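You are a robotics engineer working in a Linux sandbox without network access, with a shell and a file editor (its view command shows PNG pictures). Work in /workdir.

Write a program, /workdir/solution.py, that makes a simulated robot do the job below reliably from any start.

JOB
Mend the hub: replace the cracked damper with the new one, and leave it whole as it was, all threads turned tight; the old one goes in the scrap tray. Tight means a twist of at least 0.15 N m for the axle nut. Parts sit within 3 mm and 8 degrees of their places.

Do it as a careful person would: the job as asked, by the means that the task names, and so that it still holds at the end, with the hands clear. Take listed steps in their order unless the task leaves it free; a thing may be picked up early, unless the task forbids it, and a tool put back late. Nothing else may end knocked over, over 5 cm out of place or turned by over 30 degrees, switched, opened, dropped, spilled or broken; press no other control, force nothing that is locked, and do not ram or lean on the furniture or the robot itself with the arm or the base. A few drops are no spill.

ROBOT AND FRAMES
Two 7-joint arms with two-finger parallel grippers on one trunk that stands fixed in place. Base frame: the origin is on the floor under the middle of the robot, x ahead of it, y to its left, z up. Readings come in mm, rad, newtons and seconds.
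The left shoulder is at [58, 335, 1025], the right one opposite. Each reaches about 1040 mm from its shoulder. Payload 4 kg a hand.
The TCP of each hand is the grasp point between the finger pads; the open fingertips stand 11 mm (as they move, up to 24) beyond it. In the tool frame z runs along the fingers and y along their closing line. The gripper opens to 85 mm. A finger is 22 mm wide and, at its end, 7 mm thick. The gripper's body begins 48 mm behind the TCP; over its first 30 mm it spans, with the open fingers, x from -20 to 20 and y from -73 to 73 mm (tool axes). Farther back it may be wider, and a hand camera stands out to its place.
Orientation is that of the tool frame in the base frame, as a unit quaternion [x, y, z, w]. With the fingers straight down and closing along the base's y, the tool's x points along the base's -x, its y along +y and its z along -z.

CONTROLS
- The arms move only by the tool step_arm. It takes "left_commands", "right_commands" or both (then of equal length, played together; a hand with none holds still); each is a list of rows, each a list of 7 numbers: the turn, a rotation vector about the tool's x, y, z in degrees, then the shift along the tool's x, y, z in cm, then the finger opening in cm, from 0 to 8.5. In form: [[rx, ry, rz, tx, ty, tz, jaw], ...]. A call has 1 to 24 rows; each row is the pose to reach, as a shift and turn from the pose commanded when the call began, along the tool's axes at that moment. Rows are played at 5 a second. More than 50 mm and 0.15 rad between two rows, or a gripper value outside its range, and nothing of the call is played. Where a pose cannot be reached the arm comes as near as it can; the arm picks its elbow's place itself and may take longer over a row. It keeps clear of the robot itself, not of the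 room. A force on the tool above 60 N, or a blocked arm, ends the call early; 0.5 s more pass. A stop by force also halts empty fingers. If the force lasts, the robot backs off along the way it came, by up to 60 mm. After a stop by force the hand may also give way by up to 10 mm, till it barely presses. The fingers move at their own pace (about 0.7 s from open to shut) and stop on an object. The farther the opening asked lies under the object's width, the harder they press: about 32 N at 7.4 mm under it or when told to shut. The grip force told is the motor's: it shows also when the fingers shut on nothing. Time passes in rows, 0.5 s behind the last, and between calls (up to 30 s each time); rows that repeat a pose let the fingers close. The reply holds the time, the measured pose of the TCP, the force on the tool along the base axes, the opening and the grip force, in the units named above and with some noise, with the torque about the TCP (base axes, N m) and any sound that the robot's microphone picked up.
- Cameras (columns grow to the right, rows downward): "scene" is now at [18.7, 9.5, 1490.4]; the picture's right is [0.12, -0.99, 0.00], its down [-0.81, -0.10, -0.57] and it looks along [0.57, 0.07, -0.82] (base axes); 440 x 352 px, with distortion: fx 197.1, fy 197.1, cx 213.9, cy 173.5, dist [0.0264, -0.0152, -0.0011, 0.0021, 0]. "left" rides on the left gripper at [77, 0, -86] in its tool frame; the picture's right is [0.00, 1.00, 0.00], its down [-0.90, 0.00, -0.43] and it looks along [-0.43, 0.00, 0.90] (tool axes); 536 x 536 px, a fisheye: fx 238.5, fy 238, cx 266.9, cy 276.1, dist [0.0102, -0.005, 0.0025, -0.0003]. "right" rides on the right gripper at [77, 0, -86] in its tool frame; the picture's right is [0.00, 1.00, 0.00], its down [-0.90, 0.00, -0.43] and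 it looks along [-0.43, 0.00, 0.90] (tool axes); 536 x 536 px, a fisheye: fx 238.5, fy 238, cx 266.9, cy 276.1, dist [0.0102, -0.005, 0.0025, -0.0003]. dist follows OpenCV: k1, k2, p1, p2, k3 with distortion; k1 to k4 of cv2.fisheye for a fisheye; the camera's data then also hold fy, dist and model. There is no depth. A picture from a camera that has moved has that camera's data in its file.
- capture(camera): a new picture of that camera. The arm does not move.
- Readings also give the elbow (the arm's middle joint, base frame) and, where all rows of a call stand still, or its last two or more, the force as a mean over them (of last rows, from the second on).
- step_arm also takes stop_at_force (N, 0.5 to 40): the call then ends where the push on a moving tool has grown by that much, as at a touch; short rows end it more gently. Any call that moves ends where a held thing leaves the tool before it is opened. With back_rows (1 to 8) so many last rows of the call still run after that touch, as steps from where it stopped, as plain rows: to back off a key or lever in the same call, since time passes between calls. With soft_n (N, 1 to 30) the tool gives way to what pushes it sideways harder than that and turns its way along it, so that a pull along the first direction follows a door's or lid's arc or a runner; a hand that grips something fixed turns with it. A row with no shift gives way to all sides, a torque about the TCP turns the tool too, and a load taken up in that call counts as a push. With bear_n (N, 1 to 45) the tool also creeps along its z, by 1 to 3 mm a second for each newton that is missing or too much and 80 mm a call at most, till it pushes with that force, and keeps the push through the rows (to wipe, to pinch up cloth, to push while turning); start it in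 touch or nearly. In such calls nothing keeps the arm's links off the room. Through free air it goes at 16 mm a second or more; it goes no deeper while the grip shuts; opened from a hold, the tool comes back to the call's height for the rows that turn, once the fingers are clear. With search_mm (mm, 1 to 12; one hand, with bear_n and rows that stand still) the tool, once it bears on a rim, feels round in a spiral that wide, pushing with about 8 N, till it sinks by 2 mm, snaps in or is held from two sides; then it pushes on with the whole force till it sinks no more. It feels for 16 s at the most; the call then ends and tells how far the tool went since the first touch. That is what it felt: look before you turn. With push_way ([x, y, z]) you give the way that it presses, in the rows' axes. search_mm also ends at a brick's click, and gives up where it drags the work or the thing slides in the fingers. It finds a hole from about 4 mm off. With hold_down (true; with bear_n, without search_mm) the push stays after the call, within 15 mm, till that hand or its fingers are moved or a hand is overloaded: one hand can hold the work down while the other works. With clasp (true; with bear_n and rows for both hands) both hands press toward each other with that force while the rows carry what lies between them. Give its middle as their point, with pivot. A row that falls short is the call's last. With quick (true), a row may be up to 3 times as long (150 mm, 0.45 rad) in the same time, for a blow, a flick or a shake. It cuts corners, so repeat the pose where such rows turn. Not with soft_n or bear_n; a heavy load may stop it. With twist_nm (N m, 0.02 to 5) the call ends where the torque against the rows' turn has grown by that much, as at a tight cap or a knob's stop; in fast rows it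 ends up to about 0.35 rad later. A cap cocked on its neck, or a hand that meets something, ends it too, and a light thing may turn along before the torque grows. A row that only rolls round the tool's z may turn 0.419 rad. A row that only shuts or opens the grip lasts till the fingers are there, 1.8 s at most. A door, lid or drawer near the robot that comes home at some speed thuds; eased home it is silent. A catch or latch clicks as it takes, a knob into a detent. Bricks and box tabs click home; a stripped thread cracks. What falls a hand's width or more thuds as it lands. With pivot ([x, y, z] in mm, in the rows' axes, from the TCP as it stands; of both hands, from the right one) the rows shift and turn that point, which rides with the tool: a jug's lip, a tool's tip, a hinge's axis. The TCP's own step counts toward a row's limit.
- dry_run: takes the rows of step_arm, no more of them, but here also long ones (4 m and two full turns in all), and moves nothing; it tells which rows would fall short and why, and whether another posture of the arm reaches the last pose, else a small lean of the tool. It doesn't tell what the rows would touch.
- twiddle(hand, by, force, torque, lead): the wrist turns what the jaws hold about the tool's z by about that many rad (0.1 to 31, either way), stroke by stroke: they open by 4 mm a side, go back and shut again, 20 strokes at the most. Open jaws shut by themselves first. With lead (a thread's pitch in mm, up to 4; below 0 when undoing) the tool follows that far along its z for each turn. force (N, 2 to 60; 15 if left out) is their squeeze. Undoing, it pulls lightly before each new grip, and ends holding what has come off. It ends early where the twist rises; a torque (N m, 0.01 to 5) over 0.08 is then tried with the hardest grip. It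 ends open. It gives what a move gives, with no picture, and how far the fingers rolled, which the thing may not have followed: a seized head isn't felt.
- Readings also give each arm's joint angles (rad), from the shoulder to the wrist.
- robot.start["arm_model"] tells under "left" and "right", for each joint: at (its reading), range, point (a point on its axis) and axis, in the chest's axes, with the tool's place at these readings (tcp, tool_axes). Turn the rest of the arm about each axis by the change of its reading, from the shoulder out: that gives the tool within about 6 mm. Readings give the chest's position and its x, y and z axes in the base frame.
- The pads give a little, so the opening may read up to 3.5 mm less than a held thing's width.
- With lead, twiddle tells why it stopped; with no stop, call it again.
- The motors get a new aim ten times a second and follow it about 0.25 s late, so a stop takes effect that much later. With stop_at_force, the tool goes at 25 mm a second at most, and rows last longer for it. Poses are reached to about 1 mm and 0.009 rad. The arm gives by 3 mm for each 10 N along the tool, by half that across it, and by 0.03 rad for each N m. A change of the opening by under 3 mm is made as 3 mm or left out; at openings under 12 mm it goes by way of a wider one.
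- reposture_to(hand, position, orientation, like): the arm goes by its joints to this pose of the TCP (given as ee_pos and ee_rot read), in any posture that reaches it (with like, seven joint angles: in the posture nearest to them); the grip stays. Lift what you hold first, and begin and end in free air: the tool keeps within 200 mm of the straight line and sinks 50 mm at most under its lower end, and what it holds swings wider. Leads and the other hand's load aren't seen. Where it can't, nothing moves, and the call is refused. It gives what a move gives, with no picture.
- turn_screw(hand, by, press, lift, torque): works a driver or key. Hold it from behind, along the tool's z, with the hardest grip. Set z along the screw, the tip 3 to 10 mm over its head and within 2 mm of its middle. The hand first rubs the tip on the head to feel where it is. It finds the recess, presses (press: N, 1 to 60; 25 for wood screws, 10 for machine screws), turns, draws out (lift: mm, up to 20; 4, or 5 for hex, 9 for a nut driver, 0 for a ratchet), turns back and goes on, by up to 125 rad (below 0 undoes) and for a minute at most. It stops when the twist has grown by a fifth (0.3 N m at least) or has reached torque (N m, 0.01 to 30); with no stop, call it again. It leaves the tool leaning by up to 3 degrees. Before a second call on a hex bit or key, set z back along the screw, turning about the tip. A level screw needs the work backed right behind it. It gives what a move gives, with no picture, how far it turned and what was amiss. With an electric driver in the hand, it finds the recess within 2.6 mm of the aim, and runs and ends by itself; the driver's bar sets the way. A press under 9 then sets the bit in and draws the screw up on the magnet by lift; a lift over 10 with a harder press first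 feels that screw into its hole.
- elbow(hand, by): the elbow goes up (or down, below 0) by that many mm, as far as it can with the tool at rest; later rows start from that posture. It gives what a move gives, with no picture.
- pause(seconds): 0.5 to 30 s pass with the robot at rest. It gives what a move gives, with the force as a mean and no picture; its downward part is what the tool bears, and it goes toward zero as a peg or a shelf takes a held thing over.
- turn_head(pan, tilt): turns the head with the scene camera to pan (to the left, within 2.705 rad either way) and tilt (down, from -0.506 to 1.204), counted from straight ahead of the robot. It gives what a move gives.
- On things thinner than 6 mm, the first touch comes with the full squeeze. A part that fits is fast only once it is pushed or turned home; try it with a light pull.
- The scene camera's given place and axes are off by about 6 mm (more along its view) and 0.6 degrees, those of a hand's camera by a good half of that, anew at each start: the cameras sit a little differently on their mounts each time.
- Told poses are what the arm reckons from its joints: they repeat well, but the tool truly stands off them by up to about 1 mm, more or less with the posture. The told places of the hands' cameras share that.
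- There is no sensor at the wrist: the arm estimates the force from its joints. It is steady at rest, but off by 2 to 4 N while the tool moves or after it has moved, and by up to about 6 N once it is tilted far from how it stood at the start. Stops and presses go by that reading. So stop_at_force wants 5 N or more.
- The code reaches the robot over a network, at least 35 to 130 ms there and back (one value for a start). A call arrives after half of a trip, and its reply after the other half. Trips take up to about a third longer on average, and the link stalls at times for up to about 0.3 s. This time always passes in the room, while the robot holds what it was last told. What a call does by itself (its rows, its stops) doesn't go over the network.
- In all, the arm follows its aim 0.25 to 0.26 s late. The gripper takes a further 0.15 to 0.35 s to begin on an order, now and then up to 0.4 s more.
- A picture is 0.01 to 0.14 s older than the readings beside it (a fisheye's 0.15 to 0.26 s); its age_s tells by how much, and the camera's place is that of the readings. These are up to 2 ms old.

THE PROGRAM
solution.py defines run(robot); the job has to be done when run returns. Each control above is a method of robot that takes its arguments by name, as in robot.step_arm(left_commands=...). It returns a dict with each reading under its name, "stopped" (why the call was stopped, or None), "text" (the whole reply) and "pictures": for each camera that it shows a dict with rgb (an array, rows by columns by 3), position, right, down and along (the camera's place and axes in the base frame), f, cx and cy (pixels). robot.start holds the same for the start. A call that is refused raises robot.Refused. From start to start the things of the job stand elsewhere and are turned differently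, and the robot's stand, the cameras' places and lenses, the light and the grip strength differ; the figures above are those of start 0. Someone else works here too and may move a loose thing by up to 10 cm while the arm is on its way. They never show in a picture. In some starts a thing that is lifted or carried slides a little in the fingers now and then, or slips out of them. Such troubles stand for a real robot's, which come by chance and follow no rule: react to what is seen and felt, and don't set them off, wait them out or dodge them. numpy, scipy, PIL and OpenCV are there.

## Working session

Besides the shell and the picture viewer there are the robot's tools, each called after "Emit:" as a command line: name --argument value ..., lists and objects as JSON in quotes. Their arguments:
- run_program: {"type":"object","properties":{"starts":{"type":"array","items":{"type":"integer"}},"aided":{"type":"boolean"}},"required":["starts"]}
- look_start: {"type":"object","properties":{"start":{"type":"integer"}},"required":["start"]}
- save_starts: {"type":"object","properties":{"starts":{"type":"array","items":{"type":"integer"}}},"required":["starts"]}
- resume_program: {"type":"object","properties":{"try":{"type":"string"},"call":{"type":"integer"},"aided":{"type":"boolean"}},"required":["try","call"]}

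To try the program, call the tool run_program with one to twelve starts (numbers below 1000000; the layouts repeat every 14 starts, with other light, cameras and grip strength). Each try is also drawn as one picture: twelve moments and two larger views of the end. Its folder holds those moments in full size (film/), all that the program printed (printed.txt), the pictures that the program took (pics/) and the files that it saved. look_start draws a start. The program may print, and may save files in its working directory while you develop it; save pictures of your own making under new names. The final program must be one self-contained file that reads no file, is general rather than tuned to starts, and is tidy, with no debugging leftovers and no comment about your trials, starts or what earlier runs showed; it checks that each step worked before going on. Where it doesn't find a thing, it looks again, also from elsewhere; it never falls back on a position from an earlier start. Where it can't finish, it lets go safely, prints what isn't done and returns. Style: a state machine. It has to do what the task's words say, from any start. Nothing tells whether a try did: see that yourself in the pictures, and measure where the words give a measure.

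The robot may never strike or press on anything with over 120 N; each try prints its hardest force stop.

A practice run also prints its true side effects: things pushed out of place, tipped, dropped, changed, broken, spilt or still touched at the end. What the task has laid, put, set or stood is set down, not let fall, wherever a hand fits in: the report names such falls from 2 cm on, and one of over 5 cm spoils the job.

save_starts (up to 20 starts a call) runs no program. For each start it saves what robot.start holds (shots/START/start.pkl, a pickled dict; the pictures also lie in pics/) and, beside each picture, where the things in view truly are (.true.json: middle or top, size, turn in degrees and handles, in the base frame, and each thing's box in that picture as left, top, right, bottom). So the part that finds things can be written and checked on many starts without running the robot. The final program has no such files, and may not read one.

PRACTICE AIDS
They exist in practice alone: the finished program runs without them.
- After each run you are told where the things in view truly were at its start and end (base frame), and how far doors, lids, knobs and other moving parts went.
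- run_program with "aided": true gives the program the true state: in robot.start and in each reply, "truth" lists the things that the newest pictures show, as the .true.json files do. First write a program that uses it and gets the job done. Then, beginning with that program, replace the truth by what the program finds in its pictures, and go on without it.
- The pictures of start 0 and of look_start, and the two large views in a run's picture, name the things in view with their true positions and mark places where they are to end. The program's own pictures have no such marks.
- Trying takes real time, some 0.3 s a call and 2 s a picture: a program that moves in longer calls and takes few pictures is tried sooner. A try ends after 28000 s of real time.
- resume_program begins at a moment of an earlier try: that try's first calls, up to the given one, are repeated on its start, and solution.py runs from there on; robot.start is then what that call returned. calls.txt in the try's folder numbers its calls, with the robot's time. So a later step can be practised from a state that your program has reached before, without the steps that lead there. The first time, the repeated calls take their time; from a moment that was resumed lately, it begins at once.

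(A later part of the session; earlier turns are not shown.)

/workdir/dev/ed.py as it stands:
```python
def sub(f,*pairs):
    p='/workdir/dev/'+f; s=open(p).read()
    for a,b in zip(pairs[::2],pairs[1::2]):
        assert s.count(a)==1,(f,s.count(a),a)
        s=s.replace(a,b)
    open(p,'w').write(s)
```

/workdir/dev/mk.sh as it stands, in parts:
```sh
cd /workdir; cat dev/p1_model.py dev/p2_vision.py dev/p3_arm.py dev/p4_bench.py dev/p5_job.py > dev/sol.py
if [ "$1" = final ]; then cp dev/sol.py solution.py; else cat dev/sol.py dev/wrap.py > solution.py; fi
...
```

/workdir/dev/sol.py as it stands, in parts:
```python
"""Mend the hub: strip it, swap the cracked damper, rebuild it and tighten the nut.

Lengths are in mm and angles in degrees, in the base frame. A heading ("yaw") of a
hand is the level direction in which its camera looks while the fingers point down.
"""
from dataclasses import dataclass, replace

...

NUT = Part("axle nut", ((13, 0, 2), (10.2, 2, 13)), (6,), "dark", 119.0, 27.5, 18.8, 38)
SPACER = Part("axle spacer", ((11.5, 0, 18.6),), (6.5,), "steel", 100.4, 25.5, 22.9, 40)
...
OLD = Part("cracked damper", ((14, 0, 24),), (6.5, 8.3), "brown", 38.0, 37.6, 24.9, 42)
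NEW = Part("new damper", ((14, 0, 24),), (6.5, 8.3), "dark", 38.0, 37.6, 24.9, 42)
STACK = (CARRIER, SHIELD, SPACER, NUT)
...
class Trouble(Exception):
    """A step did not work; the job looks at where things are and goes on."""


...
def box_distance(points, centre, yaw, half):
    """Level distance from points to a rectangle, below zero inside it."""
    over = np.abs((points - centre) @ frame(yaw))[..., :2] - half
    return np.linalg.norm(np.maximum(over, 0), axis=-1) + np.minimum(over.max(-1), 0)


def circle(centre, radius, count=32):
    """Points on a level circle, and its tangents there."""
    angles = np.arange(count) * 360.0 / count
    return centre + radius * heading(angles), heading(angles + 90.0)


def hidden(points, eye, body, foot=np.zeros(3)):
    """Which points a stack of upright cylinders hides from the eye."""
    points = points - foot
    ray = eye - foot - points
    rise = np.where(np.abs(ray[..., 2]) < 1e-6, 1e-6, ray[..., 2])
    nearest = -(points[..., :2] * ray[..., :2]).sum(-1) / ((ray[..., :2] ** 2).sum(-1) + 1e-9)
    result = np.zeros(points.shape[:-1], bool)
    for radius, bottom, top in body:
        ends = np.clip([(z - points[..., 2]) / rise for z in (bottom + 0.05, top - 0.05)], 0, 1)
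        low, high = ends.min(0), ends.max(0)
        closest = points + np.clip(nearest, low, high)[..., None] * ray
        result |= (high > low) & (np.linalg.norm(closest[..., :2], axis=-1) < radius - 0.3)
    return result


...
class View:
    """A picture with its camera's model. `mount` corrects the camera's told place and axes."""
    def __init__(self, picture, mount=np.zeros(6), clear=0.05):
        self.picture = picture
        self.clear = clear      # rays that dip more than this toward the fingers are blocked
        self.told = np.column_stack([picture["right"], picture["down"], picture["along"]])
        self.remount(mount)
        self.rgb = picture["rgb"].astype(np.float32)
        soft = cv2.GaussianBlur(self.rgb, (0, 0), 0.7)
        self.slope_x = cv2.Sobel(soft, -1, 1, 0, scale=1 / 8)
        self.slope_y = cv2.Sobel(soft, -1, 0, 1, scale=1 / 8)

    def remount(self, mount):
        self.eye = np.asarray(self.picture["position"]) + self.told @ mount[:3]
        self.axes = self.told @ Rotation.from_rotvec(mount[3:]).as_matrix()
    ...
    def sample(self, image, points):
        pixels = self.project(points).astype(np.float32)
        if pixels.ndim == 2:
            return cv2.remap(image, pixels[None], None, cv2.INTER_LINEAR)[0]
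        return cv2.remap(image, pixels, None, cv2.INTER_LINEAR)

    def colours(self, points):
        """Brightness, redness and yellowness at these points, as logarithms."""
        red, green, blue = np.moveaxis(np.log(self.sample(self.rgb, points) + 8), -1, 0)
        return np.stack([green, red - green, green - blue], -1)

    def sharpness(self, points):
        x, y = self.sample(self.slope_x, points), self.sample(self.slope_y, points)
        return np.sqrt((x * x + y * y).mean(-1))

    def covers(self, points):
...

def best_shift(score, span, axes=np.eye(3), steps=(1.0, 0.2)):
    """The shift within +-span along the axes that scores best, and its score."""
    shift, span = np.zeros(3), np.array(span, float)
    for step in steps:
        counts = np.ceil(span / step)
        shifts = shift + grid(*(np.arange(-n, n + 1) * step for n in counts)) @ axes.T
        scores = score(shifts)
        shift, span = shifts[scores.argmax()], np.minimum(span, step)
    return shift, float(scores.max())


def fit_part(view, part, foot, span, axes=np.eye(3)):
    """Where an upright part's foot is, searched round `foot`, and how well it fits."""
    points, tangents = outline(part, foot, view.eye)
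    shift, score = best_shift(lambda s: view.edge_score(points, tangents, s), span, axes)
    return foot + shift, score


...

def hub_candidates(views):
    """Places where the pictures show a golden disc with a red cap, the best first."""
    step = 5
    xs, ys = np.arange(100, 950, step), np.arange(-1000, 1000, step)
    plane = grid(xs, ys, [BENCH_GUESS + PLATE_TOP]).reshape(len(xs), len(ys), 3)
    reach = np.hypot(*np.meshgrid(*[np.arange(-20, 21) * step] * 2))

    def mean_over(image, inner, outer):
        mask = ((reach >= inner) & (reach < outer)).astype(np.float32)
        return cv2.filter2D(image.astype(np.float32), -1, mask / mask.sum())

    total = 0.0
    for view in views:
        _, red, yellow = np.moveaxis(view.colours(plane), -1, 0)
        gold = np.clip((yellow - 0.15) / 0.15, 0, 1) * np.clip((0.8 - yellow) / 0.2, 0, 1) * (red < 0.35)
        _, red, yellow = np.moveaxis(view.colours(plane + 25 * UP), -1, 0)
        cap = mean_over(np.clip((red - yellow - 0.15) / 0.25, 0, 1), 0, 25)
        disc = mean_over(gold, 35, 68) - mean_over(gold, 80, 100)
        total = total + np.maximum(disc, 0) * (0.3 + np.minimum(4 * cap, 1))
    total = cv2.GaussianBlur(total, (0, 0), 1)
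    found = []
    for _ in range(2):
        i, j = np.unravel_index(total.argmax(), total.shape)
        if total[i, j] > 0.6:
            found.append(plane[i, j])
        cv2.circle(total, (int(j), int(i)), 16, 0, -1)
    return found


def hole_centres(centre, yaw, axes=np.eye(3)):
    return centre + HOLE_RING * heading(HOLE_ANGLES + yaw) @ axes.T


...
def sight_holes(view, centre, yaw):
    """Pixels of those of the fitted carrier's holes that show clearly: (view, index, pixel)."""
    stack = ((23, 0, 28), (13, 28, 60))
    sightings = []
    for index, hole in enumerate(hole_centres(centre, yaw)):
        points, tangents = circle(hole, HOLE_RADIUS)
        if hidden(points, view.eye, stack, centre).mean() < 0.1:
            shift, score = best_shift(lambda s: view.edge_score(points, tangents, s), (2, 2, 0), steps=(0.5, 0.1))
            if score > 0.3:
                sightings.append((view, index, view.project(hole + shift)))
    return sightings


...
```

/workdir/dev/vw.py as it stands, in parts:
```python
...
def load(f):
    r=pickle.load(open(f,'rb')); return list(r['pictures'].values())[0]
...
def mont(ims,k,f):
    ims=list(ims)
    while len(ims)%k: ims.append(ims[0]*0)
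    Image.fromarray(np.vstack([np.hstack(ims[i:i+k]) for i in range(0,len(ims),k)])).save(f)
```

```bash
cd /workdir; du -sh runs; df -h . | tail -1; python3 - <<'E'
import sys; sys.path.insert(0,'dev')
import vw,numpy as np,cv2
d='runs/017_start0/'
ims=[vw.load(d+f'c{n:03d}.pkl')['rgb'] for n in (8,68,94,136)]
vw.mont(ims,2,'dev/o.png')
E
grep -n -B3 -A1 "left the tool" runs/01[457]_*/log.txt | cut -c1-230 | head -60; tail -5 runs/017_start0/log.txt | cut -c1-600
```

```text
1.3G	runs
/dev/vda        252G  2.8G   79G   4% /
runs/015_start0/log.txt-174-147 capture [('damper', [526.0, 91.0, 752.0], -132.0, 0), ('sprocket carrier', [627.0, -12.0, 809.0], -45.0, 0), ('dust shield', [628.0, -12.0, 887.0], 53.0, 0), ('axle spacer', [408.0, -22.0, 749.0], -
runs/015_start0/log.txt-175-148 step_arm right 483.2 [627.9, -11.1, 908.7] F [0.0, -1.3, 0.5] Tz -0.05 w 39.1 31.8 j [-0.471, 0.784] 0.119 el 1259.0 []
runs/015_start0/log.txt-176-149 capture [('damper', [526.0, 91.0, 752.0], -132.0, 0), ('sprocket carrier', [627.0, -12.0, 809.0], -45.0, 0), ('dust shield', [627.0, -12.0, 886.0], -55.0, 0), ('axle spacer', [408.0, -22.0, 749.0], 
runs/015_start0/log.txt:177:150 step_arm right 486.7 [627.3, -10.1, 912.2] F [0.2, -0.9, 0.0] Tz -0.05 w 0.0 24.2 j [-0.195, 0.785] -1.258 el 1269.8 ['stopped in row 13 (right hand): the held thing left the tool; the commanded pos
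runs/015_start0/log.txt-178-== recover
--
runs/015_start0/log.txt-261-224 step_arm right 614.1 [611.4, -188.1, 789.8] F [0.5, -1.2, 0.8] Tz 0.13 w 60.3 0.1 j [-0.449, 1.353] 0.232 el 1278.0 []
runs/015_start0/log.txt-262-225 step_arm right 616.0 [611.3, -187.8, 790.0] F [1.4, -0.9, 0.6] Tz 0.08 w 46.1 31.7 j [-0.449, 1.353] 0.234 el 1278.0 []
runs/015_start0/log.txt-263-226 step_arm right 617.5 [611.1, -187.9, 809.2] F [0.5, -0.3, -5.2] Tz -0.03 w 46.1 31.4 j [-0.457, 1.339] 0.244 el 1288.0 []
runs/015_start0/log.txt:264:227 step_arm right 618.6 [610.3, -187.9, 850.1] F [0.7, -0.9, 0.1] Tz -0.11 w 35.1 1.6 j [-0.469, 1.309] 0.257 el 1306.0 ['stopped in row 4 (right hand): the held thing left the tool; the commanded pose
runs/015_start0/log.txt-265-== recover
--
runs/015_start1/log.txt-136-115 capture [('damper', [558.0, 145.0, 752.0], -80.0, 0), ('sprocket carrier', [663.0, 23.0, 809.0], -45.0, 0), ('dust shield', [663.0, 23.0, 886.0], -148.0, 1), ('axle spacer', [424.0, 22.0, 749.0], -4
runs/015_start1/log.txt-137-116 step_arm left 423.2 [662.1, 23.3, 907.9] F [0.1, -1.1, -0.3] Tz -0.01 w 39.1 29.1 j [-0.469, 0.585] 0.075 el 1227.0 []
runs/015_start1/log.txt-138-117 capture [('damper', [558.0, 145.0, 752.0], -80.0, 0), ('sprocket carrier', [663.0, 23.0, 809.0], -45.0, 0), ('dust shield', [662.0, 23.0, 886.0], -29.0, 1), ('axle spacer', [424.0, 22.0, 749.0], -45
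runs/015_start1/log.txt:139:118 step_arm left 424.4 [662.3, 22.8, 908.3] F [1.9, 0.0, 0.3] Tz 0.09 w 25.6 1.8 j [-0.41, 0.583] -0.262 el 1228.9 ['stopped in row 4 (left hand): the held thing left the tool; the commanded pose is no
runs/015_start1/log.txt-140-== recover
--
runs/017_start10/log.txt-46-41 step_arm right 294.3 [627.2, -12.0, 909.1] F [1.9, -1.4, -1.2] Tz -0.05 w 22.8 35.6 j [-0.11, 0.798] 0.232 el 1271.1 []
runs/017_start10/log.txt-47-== park
runs/017_start10/log.txt-48-42 step_arm right 296.3 [589.6, -136.1, 909.0] F [-0.1, -0.7, -0.6] Tz -0.07 w 22.8 35.6 j [-0.127, 1.26] 0.368 el 1342.1 []
runs/017_start10/log.txt:49:43 step_arm right 297.5 [589.4, -136.2, 840.9] F [1.0, -1.6, -1.1] Tz -0.03 w 0.0 20.5 j [-0.122, 1.347] 0.36 el 1319.1 ['heard: thud', 'stopped in row 4 (right hand): the held thing left the tool; the 
runs/017_start10/log.txt-50-== recover
212 step_arm right 591.2 [409.8, -20.9, 764.3] F [0.4, -0.5, 0.2] Tz 0.1 w 40.3 0.0 j [-0.422, 1.773] -0.361 el 1318.1 []
213 step_arm right 592.3 [409.8, -20.9, 764.4] F [0.6, -0.7, 0.4] Tz 0.1 w 22.9 31.8 j [-0.422, 1.772] -0.361 el 1318.1 []
214 step_arm right 593.8 [409.5, -20.3, 785.4] F [1.1, -1.9, -0.1] Tz -0.11 w 22.9 32.1 j [-0.445, 1.763] -0.344 el 1329.2 []
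215 step_arm right 596.8 [409.7, -20.7, 909.3] F [0.0, -0.6, -1.3] Tz -0.02 w 22.9 31.7 j [-0.565, 1.635] -0.243 el 1378.9 []
216 step_arm right 600.1 [358.5, -386.6, 1150.3] F [-0.5, -0.4, -0.3] Tz -0.04 w 22.9 32.3 j [-0.173, 1.545] 0.072 el 1445.1 []
```

View /workdir/dev/o.png

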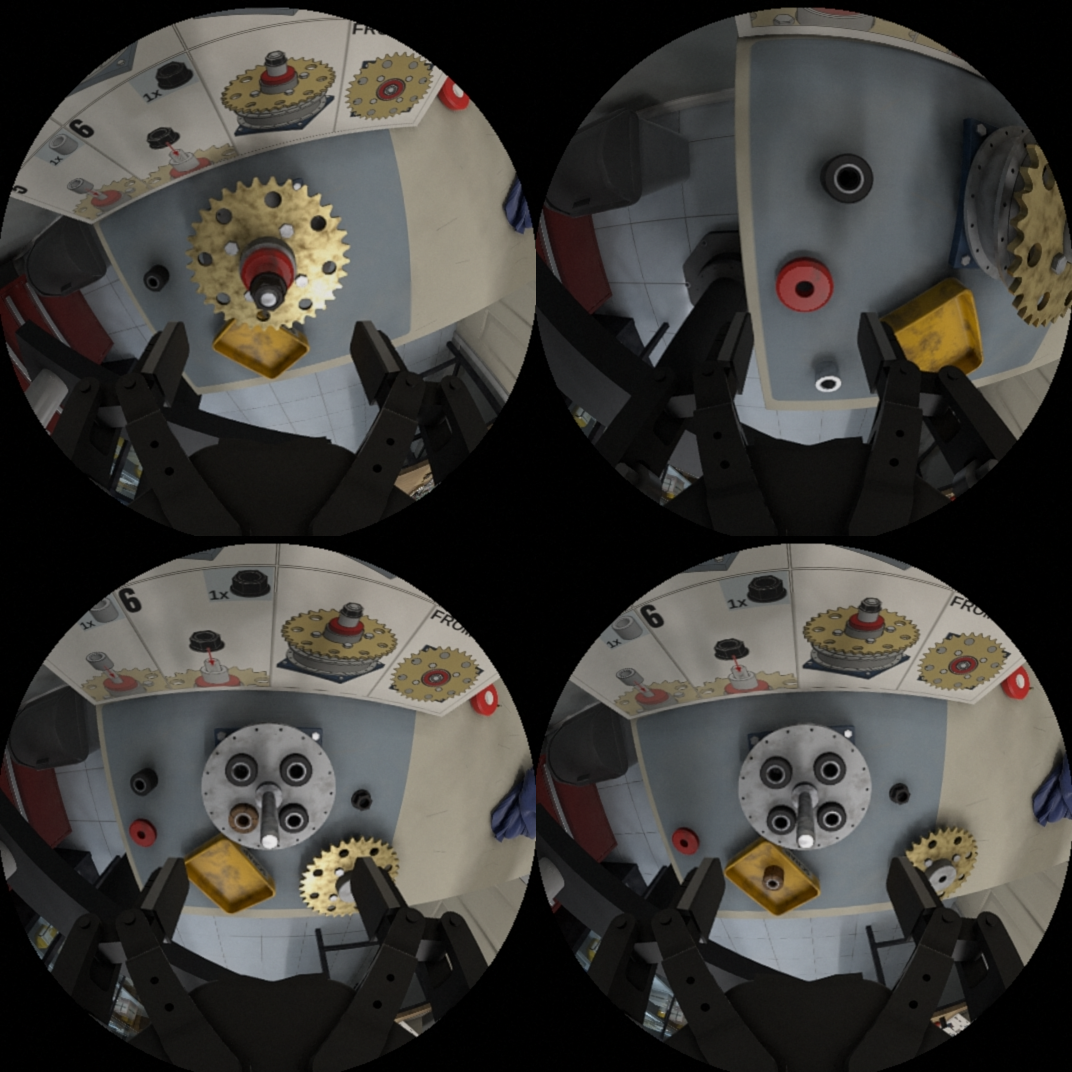

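```bash
cd /workdir; mkdir -p dev/old; cp dev/p?_*.py dev/wrap.py dev/old/; cp dev/sol.py dev/old/sol17.py
cat > dev/p1_model.py <<'E'
"""Mend the hub: strip it, swap the cracked damper, rebuild it and tighten the nut.

Lengths are in mm and angles in degrees, in the base frame. The "yaw" of a hand is the
level direction in which its camera looks while the fingers point down; its "lean" tips
the wrist toward that direction, about the jaws' closing line.
"""
from dataclasses import dataclass, field, replace

import cv2
import numpy as np
from scipy.optimize import least_squares
from scipy.spatial.transform import Rotation

UP = np.array([0.0, 0.0, 1.0])

# Build of the hub and the things round it; heights count from the bench top.
BENCH_GUESS = 740.0     # a usual bench height, to aim the first look; it is then measured
AXLE_RADIUS, AXLE_TOP = 6.0, 134.0
HUB_RADIUS, HUB_FACE, FOOT_HALF, FOOT_TOP = 62.0, 51.0, 57.0, 12.0
POCKET_RING = 33.0      # the dampers, and the carrier's pins and bolts, stand on this circle
PLATE_TOP = 72.5        # upper face of the sprocket
HOLE_RING, HOLE_RADIUS = 54.3, 6.75
HOLE_ANGLES = 22.5 + 45.0 * np.arange(8)
THREAD_PITCH, THREAD_TURNS = 1.25, 6.1
NUT_TORQUE = 0.4        # N m; the job asks for 0.15 at least
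TRAY_HALF, TRAY_RIM, TRAY_FLOOR = np.array([54.0, 41.5]), 26.0, 4.0
LEAFLET_LEAN = 0.45     # it leans away by this much for each mm of height

FINGER_HALF = 11.0      # half a finger's width
FINGER_REACH = 24.0     # the shut fingertips stand this far beyond the TCP
LEAST_LEAN, MOST_LEAN = -40.0, 70.0
LOOK_HEIGHT = 50.0      # a close look is taken from this far above the grip
FAINT_FIT, CLEAR_FIT, HOLES_FIT = 0.17, 0.25, 0.45     # least scores: a guess, a find, the sprocket
MAX_STATES, MAX_TROUBLES = 110, 9

# Least and most brightness, redness and yellowness of a colour, as logarithms against the mat.
DARK = ((-3.0, -0.12, -0.15), (-0.35, 0.2, 0.17))
STEEL = ((-0.8, -0.1, -0.1), (1.2, 0.14, 0.18))
RED = ((-3.0, 0.42, -0.2), (1.0, 3.0, 0.35))
BROWN = ((-1.6, 0.17, 0.15), (-0.05, 0.6, 0.8))
GOLD = ((-0.6, 0.03, 0.22), (1.0, 0.28, 0.65))
YELLOW = ((-1.0, 0.1, 0.4), (1.0, 0.6, 3.0))


@dataclass(frozen=True)
class Part:
    name: str
    colour: tuple
    body: tuple     # stacked cylinders (radius, bottom, top), from the part's foot
    rings: tuple    # radii of the circles that show on its ends
    skin: tuple     # circles (radius, height) inside it, which show its colour
    waist: float    # the height on it that is best for the jaws
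    seat: float     # height of its foot when it is fitted
    hang: float     # how far its foot hangs under the TCP in the working grip
    width: float    # what the jaws read in that grip
    opening: float  # the jaws' opening to come down round it
    rests: tuple    # the tilts at which it can lie on a flat top

    @property
    def radius(self):
        return max(r for r, _, _ in self.body)

    @property
    def height(self):
        return self.body[-1][2]

    @property
    def reversible(self):
        return len(self.body) == 1

    def depth(self, tilt):
        """How far its lowest point lies under its waist at this tilt."""
        rims = [(0.0, 0.0)] + [(r, z) for r, *ends in self.body for z in ends]
        return max(r * np.sin(np.radians(tilt)) + (self.waist - z) * np.cos(np.radians(tilt)) for r, z in rims)


NUT = Part("axle nut", DARK, body=((13, 0, 2), (10.2, 2, 13)), rings=(6,), skin=((10, 1), (8, 9)),
           waist=7.5, seat=119.0, hang=27.5, width=18.8, opening=38.0, rests=(0, 106, 180))
SPACER = Part("axle spacer", STEEL, body=((11.5, 0, 18.6),), rings=(6.5,), skin=((9, 4), (9, 15)),
              waist=9.3, seat=100.4, hang=25.5, width=22.9, opening=40.0, rests=(0, 90))
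SHIELD = Part("dust shield", RED, body=((20, 0, 6.5), (17.5, 6.5, 9.5)), rings=(6.5,), skin=((17, 3), (11, 7)),
              waist=3.5, seat=90.0, hang=23.2, width=39.6, opening=56.0, rests=(0, 90, 180))
CARRIER = Part("sprocket carrier", GOLD, body=((71, 18, 24.5), (23, 24.5, 42)), rings=(6.5,),
               skin=((43, 24), (64, 24)), waist=33.0, seat=48.0, hang=47.3, width=46.1, opening=60.0, rests=(0,))
OLD = Part("cracked damper", BROWN, body=((14, 0, 24),), rings=(6.5, 8.3), skin=((11, 5), (11, 19)),
           waist=12.0, seat=38.0, hang=37.6, width=24.9, opening=42.0, rests=(0, 90))
NEW = replace(OLD, name="new damper", colour=DARK)
STACK = (CARRIER, SHIELD, SPACER, NUT)
CARRIER_PLATE = PLATE_TOP - CARRIER.seat


class Trouble(Exception):
    """A step did not work; the job looks at where things are and goes on."""


# ---------------------------------------------------------------- geometry

def wrap(angle, period=360.0):
    return (angle + period / 2) % period - period / 2


def heading(angle):
    a = np.radians(angle)
    return np.stack([np.cos(a), np.sin(a), np.zeros_like(a)], -1)


def bearing(vector):
    return float(np.degrees(np.arctan2(vector[1], vector[0])))


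def at_height(point, z):
    return np.array([point[0], point[1], z], float)


def level_distance(a, b):
    return np.linalg.norm((np.asarray(a) - b)[..., :2], axis=-1)


def frame(yaw, tilt=0.0):
    """Axes (as columns) of a frame turned by yaw, with its z tilted toward that heading."""
    return Rotation.from_euler("ZY", [yaw, tilt], degrees=True).as_matrix()


def grid(xs, ys, zs=(0.0,)):
    return np.stack(np.meshgrid(xs, ys, zs, indexing="ij"), -1).reshape(-1, 3).astype(float)


def box_distance(points, centre, yaw, half):
    """Level distance from points to a rectangle, below zero inside it."""
    over = np.abs((points - centre) @ frame(yaw))[..., :2] - half
    return np.linalg.norm(np.maximum(over, 0), axis=-1) + np.minimum(over.max(-1), 0)


def circle(centre, radius, count=24):
    """Points on a level circle, and its tangents there."""
    angles = np.arange(count) * 360.0 / count
    return centre + radius * heading(angles), heading(angles + 90.0)


def hidden(points, eye, body, foot=np.zeros(3)):
    """Which points a stack of upright cylinders hides from the eye."""
    points = points - foot
    ray = eye - foot - points
    rise = np.where(np.abs(ray[..., 2]) < 1e-6, 1e-6, ray[..., 2])
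    nearest = -(points[..., :2] * ray[..., :2]).sum(-1) / ((ray[..., :2] ** 2).sum(-1) + 1e-9)
    result = np.zeros(points.shape[:-1], bool)
    for radius, bottom, top in body:
        ends = np.clip([(z - points[..., 2]) / rise for z in (bottom + 0.05, top - 0.05)], 0, 1)
        low, high = ends.min(0), ends.max(0)
        closest = points + np.clip(nearest, low, high)[..., None] * ray
        result |= (high > low) & (np.linalg.norm(closest[..., :2], axis=-1) < radius - 0.3)
    return result


@dataclass(frozen=True, eq=False)
class Pose:
    """How a part lies: the point of its axis at its waist, and that axis's tilt toward a heading."""
    part: Part
    centre: np.ndarray
    toward: float = 0.0
    tilt: float = 0.0
    score: float = field(default=0.0)

    @classmethod
    def standing(cls, part, foot):
        return cls(part, foot + part.waist * UP)

    @property
    def axes(self):
        return frame(self.toward, self.tilt)

    @property
    def foot(self):
        return self.centre - self.part.waist * self.axes[:, 2]

    @property
    def bottom(self):
        return self.centre[2] - self.part.depth(self.tilt)

    def nudged(self, turn):
        """The pose after a small turn (a rotation vector in its own axes) about its centre."""
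        axis = self.axes @ Rotation.from_rotvec(turn, degrees=True).apply(UP)
        return replace(self, toward=bearing(axis), tilt=float(np.degrees(np.arccos(np.clip(axis[2], -1, 1)))))

    def skin(self):
        return self.foot + np.vstack([circle(z * UP, r, 10)[0] for r, z in self.part.skin]) @ self.axes.T

    def outline(self, eye):
        """The part's edges that the eye can see: points and tangents."""
        part, foot, axes = self.part, self.foot, self.axes
        local = (eye - foot) @ axes
        away = np.hypot(local[0], local[1])
        edges = [circle(z * UP, r, 16) for r in part.rings for z in (part.body[0][1], part.height)]
        for radius, bottom, top in part.body:
            edges += [circle(top * UP, radius), circle(bottom * UP, radius)]
            heights = np.arange(bottom + 2.0, top, 3.0)[:, None] * UP
            if away > radius:
                swing = np.degrees(np.arccos(radius / away))
                edges += [(heights + radius * heading(bearing(local) + side), np.tile(UP, (len(heights), 1)))
                          for side in (-swing, swing)]
        points, tangents = (np.vstack(e) for e in zip(*edges))
        seen = ~hidden(points, local, part.body)
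        return foot + points[seen] @ axes.T, tangents[seen] @ axes.T


E
sed -i 's/score: float = field(default=0.0)/score: float = 0.0      # how well the pictures show it so/; s/from dataclasses import dataclass, field, replace/from dataclasses import dataclass, replace/' dev/p1_model.py
python3 - <<'E'
import sys; sys.path.insert(0,'/workdir/dev')
from ed import sub
s=open('/workdir/dev/p2_vision.py').read()
a=s.index('def fit_part('); b=s.index('def hub_candidates(')
s=s[:a]+s[b:]
open('/workdir/dev/p2_vision.py','w').write(s)
sub('p2_vision.py',
'''        self.rgb = picture["rgb"].astype(np.float32)
        soft = cv2.GaussianBlur(self.rgb, (0, 0), 0.7)
''','''        rgb = picture["rgb"].astype(np.float32)
        red, green, blue = np.moveaxis(np.log(rgb + 8), -1, 0)
        self.tints = np.dstack([green, red - green, green - blue])
        soft = cv2.GaussianBlur(rgb, (0, 0), 0.7)
''',
'''        self.slope_y = cv2.Sobel(soft, -1, 0, 1, scale=1 / 8)
''','''        self.slope_y = cv2.Sobel(soft, -1, 0, 1, scale=1 / 8)
        self.slope = np.sqrt((self.slope_x ** 2 + self.slope_y ** 2).mean(-1))
        self.texture = cv2.GaussianBlur(self.slope / (self.slope + 12.0), (0, 0), 2.0)
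''',
'''        red, green, blue = np.moveaxis(np.log(self.sample(self.rgb, points) + 8), -1, 0)
        return np.stack([green, red - green, green - blue], -1)

    def sharpness(self, points):
        x, y = self.sample(self.slope_x, points), self.sample(self.slope_y, points)
        return np.sqrt((x * x + y * y).mean(-1))
''','''        return self.sample(self.tints, points)

    def has_colour(self, limits, points):
        colours = self.colours(points)
        return ((colours > limits[0]) & (colours < limits[1])).all(-1)

    def sharpness(self, points):
        return self.sample(self.slope, points)
''',
'''def hole_centres(centre, yaw, axes=np.eye(3)):
    return centre + HOLE_RING * heading(HOLE_ANGLES + yaw) @ axes.T
''','''def hole_centres(centre, yaw):
    return centre + HOLE_RING * heading(HOLE_ANGLES + yaw)
''',
'''        points, tangents = circle(hole, HOLE_RADIUS)
''','''        points, tangents = circle(hole, HOLE_RADIUS, 32)
''',
'''def best_shift(score, span, axes=np.eye(3), steps=(1.0, 0.2)):
    """The shift within +-span along the axes that scores best, and its score."""
''','''def best_shift(score, span, steps=(1.0, 0.2)):
    """The shift within +-span that scores best, and its score."""
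''',
'''        shifts = shift + grid(*(np.arange(-n, n + 1) * step for n in counts)) @ axes.T
''','''        shifts = shift + grid(*(np.arange(-n, n + 1) * step for n in counts))
''')
E
cat > dev/p3_arm.py <<'E'
# ---------------------------------------------------------------- one arm

def hand_axes(yaw, lean=0.0):
    return frame(yaw, lean) * [-1.0, 1.0, -1.0]


def fingertip_reach(opening):
    return FINGER_REACH - 13.0 * ((opening - 15.0) / 70.0) ** 2


def hand_shape(opening):
    """Points on the fingertips, and on the rest of the hand and wrist, in the tool's axes."""
    def pair(depth, *outs):
        ys = [side * (opening / 2 + out) for out in outs for side in (-1, 1)]
        return grid((-FINGER_HALF, 0, FINGER_HALF), ys, (depth,))

    body = grid((-20, 0, 20), np.linspace(-73, 73, 13), (-46,))
    camera = grid(np.linspace(40, 100, 6), np.linspace(-25, 25, 5), (-70, -110))
    wrist = [circle(depth * UP, 40.0 if depth > -140 else 47.0, 16)[0] for depth in np.arange(-80, -361, -20)]
    return (pair(fingertip_reach(opening), 0, 7),
            np.vstack([pair(8, 0, 9), pair(-2, 0, 14), pair(-22, 10, 21, 32), body, camera, *wrist]))


class Arm:
    """Moves one hand to poses in the base frame, and keeps count of the pose commanded."""

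    def __init__(self, robot, hand):
        self.robot, self.hand = robot, hand
        self.reading = robot.start
        self.mount = np.zeros(6)
        model = robot.start["arm_model"][hand]
        joints = np.array(model["point"])
        self.shoulder = np.array(robot.start["chest position"]) + joints[1]
        self.home = self.shoulder + 300.0 * heading(10.0 * np.sign(self.shoulder[1])) + 125.0 * UP
        self.length = np.linalg.norm(joints[3] - joints[1]) + np.linalg.norm(joints[5] - joints[3]) - 6.0
        self.tool_length = np.linalg.norm(model["tcp"] - joints[5])
        self.shoulder_sense = np.sign(np.dot(model["axis"][0], UP))
        self.wrist_sense = np.sign(np.dot(model["axis"][6], UP))
        self.jaw = min(self.width, 85.0)
        self.resync()
        self.lean = 0.0

    def read(self, name):
        return np.array(self.reading[f"{self.hand}_{name}"], float)

    @property
    def position(self):
        return self.read("ee_pos")

    @property
    def axes(self):
        return Rotation.from_quat(self.read("ee_rot")).as_matrix()

    @property
    def width(self):
        return float(self.read("gripper_width"))

    @property
    def gripping(self):
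        return self.read("grip_force") > 5.0 and self.width > 2 * AXLE_RADIUS + 2.0

    @property
    def yaw(self):
        return bearing(self.aim_axes[:, 1]) - 90.0

    def resync(self):
        """Take the measured pose for the commanded one."""
        self.aim, self.aim_axes, self.doubt = self.position, self.axes, 1.0
        lean = np.degrees(np.arctan2(self.aim_axes[2, 0], -self.aim_axes[2, 2]))
        self.lean = lean if abs(lean) > 3.0 else 0.0

    def refine_aim(self):
        """In free air the readings scatter round the commanded pose; average them into it."""
        if np.linalg.norm(self.position - self.aim) > 4.0:
            self.resync()
            return
        gain = self.doubt / (self.doubt + 1)
        self.doubt = self.doubt * (1 - gain) + 0.01
        turn = Rotation.from_matrix(self.aim_axes.T @ self.axes).as_rotvec()
        self.aim = self.aim + gain * (self.position - self.aim)
        self.aim_axes = self.aim_axes @ Rotation.from_rotvec(gain * turn).as_matrix()

    def reach_centre(self, yaw=0.0, lean=0.0):
        """With the hand held so, the TCP stays in a ball of the arm's length round this point."""
        return self.shoulder + self.tool_length * hand_axes(yaw, lean)[:, 2]

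    def spare_reach(self, points, yaw=0.0, lean=0.0):
        return self.length - np.linalg.norm(points - self.reach_centre(yaw, lean), axis=-1)

    def within_reach(self, point, yaw=0.0, lean=0.0):
        """The point, drawn in at its height as far as the arm needs."""
        out = point - self.reach_centre(yaw, lean)
        radius = np.sqrt(max(self.length ** 2 - out[2] ** 2, 0.0))
        return point - at_height(out, 0.0) * max(0.0, 1 - radius / np.linalg.norm(out[:2]))

    def ceiling(self):
        """How high the hand gets if it goes straight up."""
        centre = self.reach_centre(self.yaw, self.lean)
        return centre[2] + np.sqrt(max(self.length ** 2 - level_distance(self.aim, centre) ** 2, 0.0))

    def wrist_angle(self, point, yaw):
        """About where the last joint would stand at that pose, if it turned there directly."""
        swing = wrap(bearing(point - self.shoulder) - bearing(self.aim - self.shoulder))
        return np.degrees(self.read("joint angles")[6]) + self.wrist_sense * (wrap(yaw - self.yaw) - swing)

    def strain(self, point, yaw):
        """How far the last joint would stand from the middle of its range."""
        return abs(wrap(self.wrist_angle(point, yaw)))

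    def yaw_for_wrist(self, point, angle=0.0):
        return self.yaw + self.wrist_sense * (angle - self.wrist_angle(point, self.yaw))

    def call(self, control, **arguments):
        try:
            self.reading = getattr(self.robot, control)(**arguments)
        except self.robot.Refused as refusal:
            raise Trouble(f"{control} was refused: {refusal}") from refusal
        return self.reading["stopped"] or ""

    def play(self, poses, **options):
        """Go through (point, axes) poses; the answer says why it stopped early, if it did."""
        for first in range(0, len(poses), 24):
            batch = poses[first:first + 24]
            rows = [[*Rotation.from_matrix(self.aim_axes.T @ axes).as_rotvec(degrees=True).tolist(),
                     *(self.aim_axes.T @ (point - self.aim) / 10).tolist(), self.jaw / 10]
                    for point, axes in batch]
            stop = self.call("step_arm", **{f"{self.hand}_commands": rows}, **options)
            self.aim, self.aim_axes = batch[-1]
            if "out of reach" in self.reading["text"]:
                stop = f"the {self.hand} arm fell short"
            if stop and "as much as was asked" not in stop:
                self.resync()
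                raise Trouble(stop)
            if stop:
                return stop
        return ""

    def move(self, point=None, yaw=None, lean=None, jaw=None, step=35.0):
        """A straight move through free air; the wrist turns the way that its range allows."""
        point = self.aim if point is None else point
        turn = 0.0 if yaw is None else wrap(yaw - self.yaw)
        tip = 0.0 if lean is None else lean - self.lean
        self.jaw = self.jaw if jaw is None else jaw
        if abs(turn) > 1.0:
            wrist = self.wrist_angle(point, yaw)
            turn += self.wrist_sense * (wrap(wrist) - wrist)
        count = int(np.ceil(max(1.0, np.linalg.norm(point - self.aim) / step, np.hypot(turn / 7.0, tip / 4.0))))
        poses = [(self.aim + share * (point - self.aim), hand_axes(self.yaw + share * turn, self.lean + share * tip))
                 for share in np.arange(1, count + 1) / count]
        self.play(poses + poses[-1:])
        self.lean += tip
        self.refine_aim()

    def take_posture(self, point):
        """Go to the point with the elbow up and the shoulder and wrist joints in mid-range."""
        out = bearing(point - self.shoulder)
        like = [self.shoulder_sense * np.radians(out), 0.1, 0.0, 1.5, 0.0, 1.55, 0.0]
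        self.call("reposture_to", hand=self.hand, position=point.tolist(), like=like,
                  orientation=Rotation.from_matrix(hand_axes(out + 180.0)).as_quat().tolist())
        self.resync()

    def feel_down(self, z, step=1.5):
        """Sink toward height z until something bears the hand; the height it came to."""
        target, previous = at_height(self.aim, z), np.inf
        for _ in range(4):
            count = int(np.ceil(max(1.0, (self.aim[2] - z) / step)))
            poses = [(self.aim + share * (target - self.aim), self.aim_axes)
                     for share in np.arange(1, count + 1) / count]
            if not self.play(poses + poses[-1:], stop_at_force=6.0):
                break
            height = self.position[2]
            self.aim, self.doubt = at_height(target, height), max(self.doubt, 0.2)
            if previous - height < 0.6:
                break
            previous = height
        return self.position[2]

    def feel_for_hole(self):
        """Press lightly and spiral until what is held sinks."""
        self.play([(self.aim, self.aim_axes)] * 2, bear_n=8.0, search_mm=5.0)
        self.resync()
        return self.position[2]

    def set_jaws(self, opening):
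        self.jaw = opening
        self.play([(self.aim, self.aim_axes)])

    def twiddle(self, sense, torque):
        """One round of turning the nut: why it stopped, and the turns that the fingers made."""
        stop = self.call("twiddle", hand=self.hand, by=31.0 * sense, force=25.0, torque=torque,
                         lead=THREAD_PITCH * sense)
        self.resync()
        self.jaw = 0.0 if self.gripping else self.width
        return stop, abs(float(self.reading.get("fingers rolled", 0.0))) / (2 * np.pi)

    def look(self, clear=0.05):
        return View(self.robot.capture(camera=self.hand)["pictures"][self.hand], self.mount, clear)


E
grep -h "stopped\|search\|sank\|first touch" runs/01[3-7]_*/log.txt | grep -o "\[['\"].*" | sed 's/[0-9.]\+/N/g' | sort | uniq -c | sort -rn | head -12 | cut -c1-420
```

```text
    209 ["stopped in row N (right hand): the force on the tool changed by as much as was asked; the commanded pose now lies on the row's line, as far along as the tool got"]
    132 ["stopped in row N (left hand): the force on the tool changed by as much as was asked; the commanded pose now lies on the row's line, as far along as the tool got"]
     17 ['fingers rolled: -N', 'strokes: N', 'stopped: it has come off its thread and is still held']
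      8 ['fingers rolled: N', 'strokes: N', 'stopped: the twist at the wrist rose to the torque asked for']
      2 ['stopped in row N (right hand): the held thing left the tool; the commanded pose is now the measured one']
      1 ['the right tool went since the first touch: [N, -N, -N]', 'stopped in row N (right hand): it sank and bears again, or is held from two sides; the commanded pose is now the measured one']
      1 ['the left tool went since the first touch: [-N, N, -N]']
      1 ['stopped in row N (left hand): the held thing left the tool; the commanded pose is now the measured one']
      1 ['heard: thud', 'stopped in row N (right hand): the held thing left the tool; the commanded pose is now the measured one']
```

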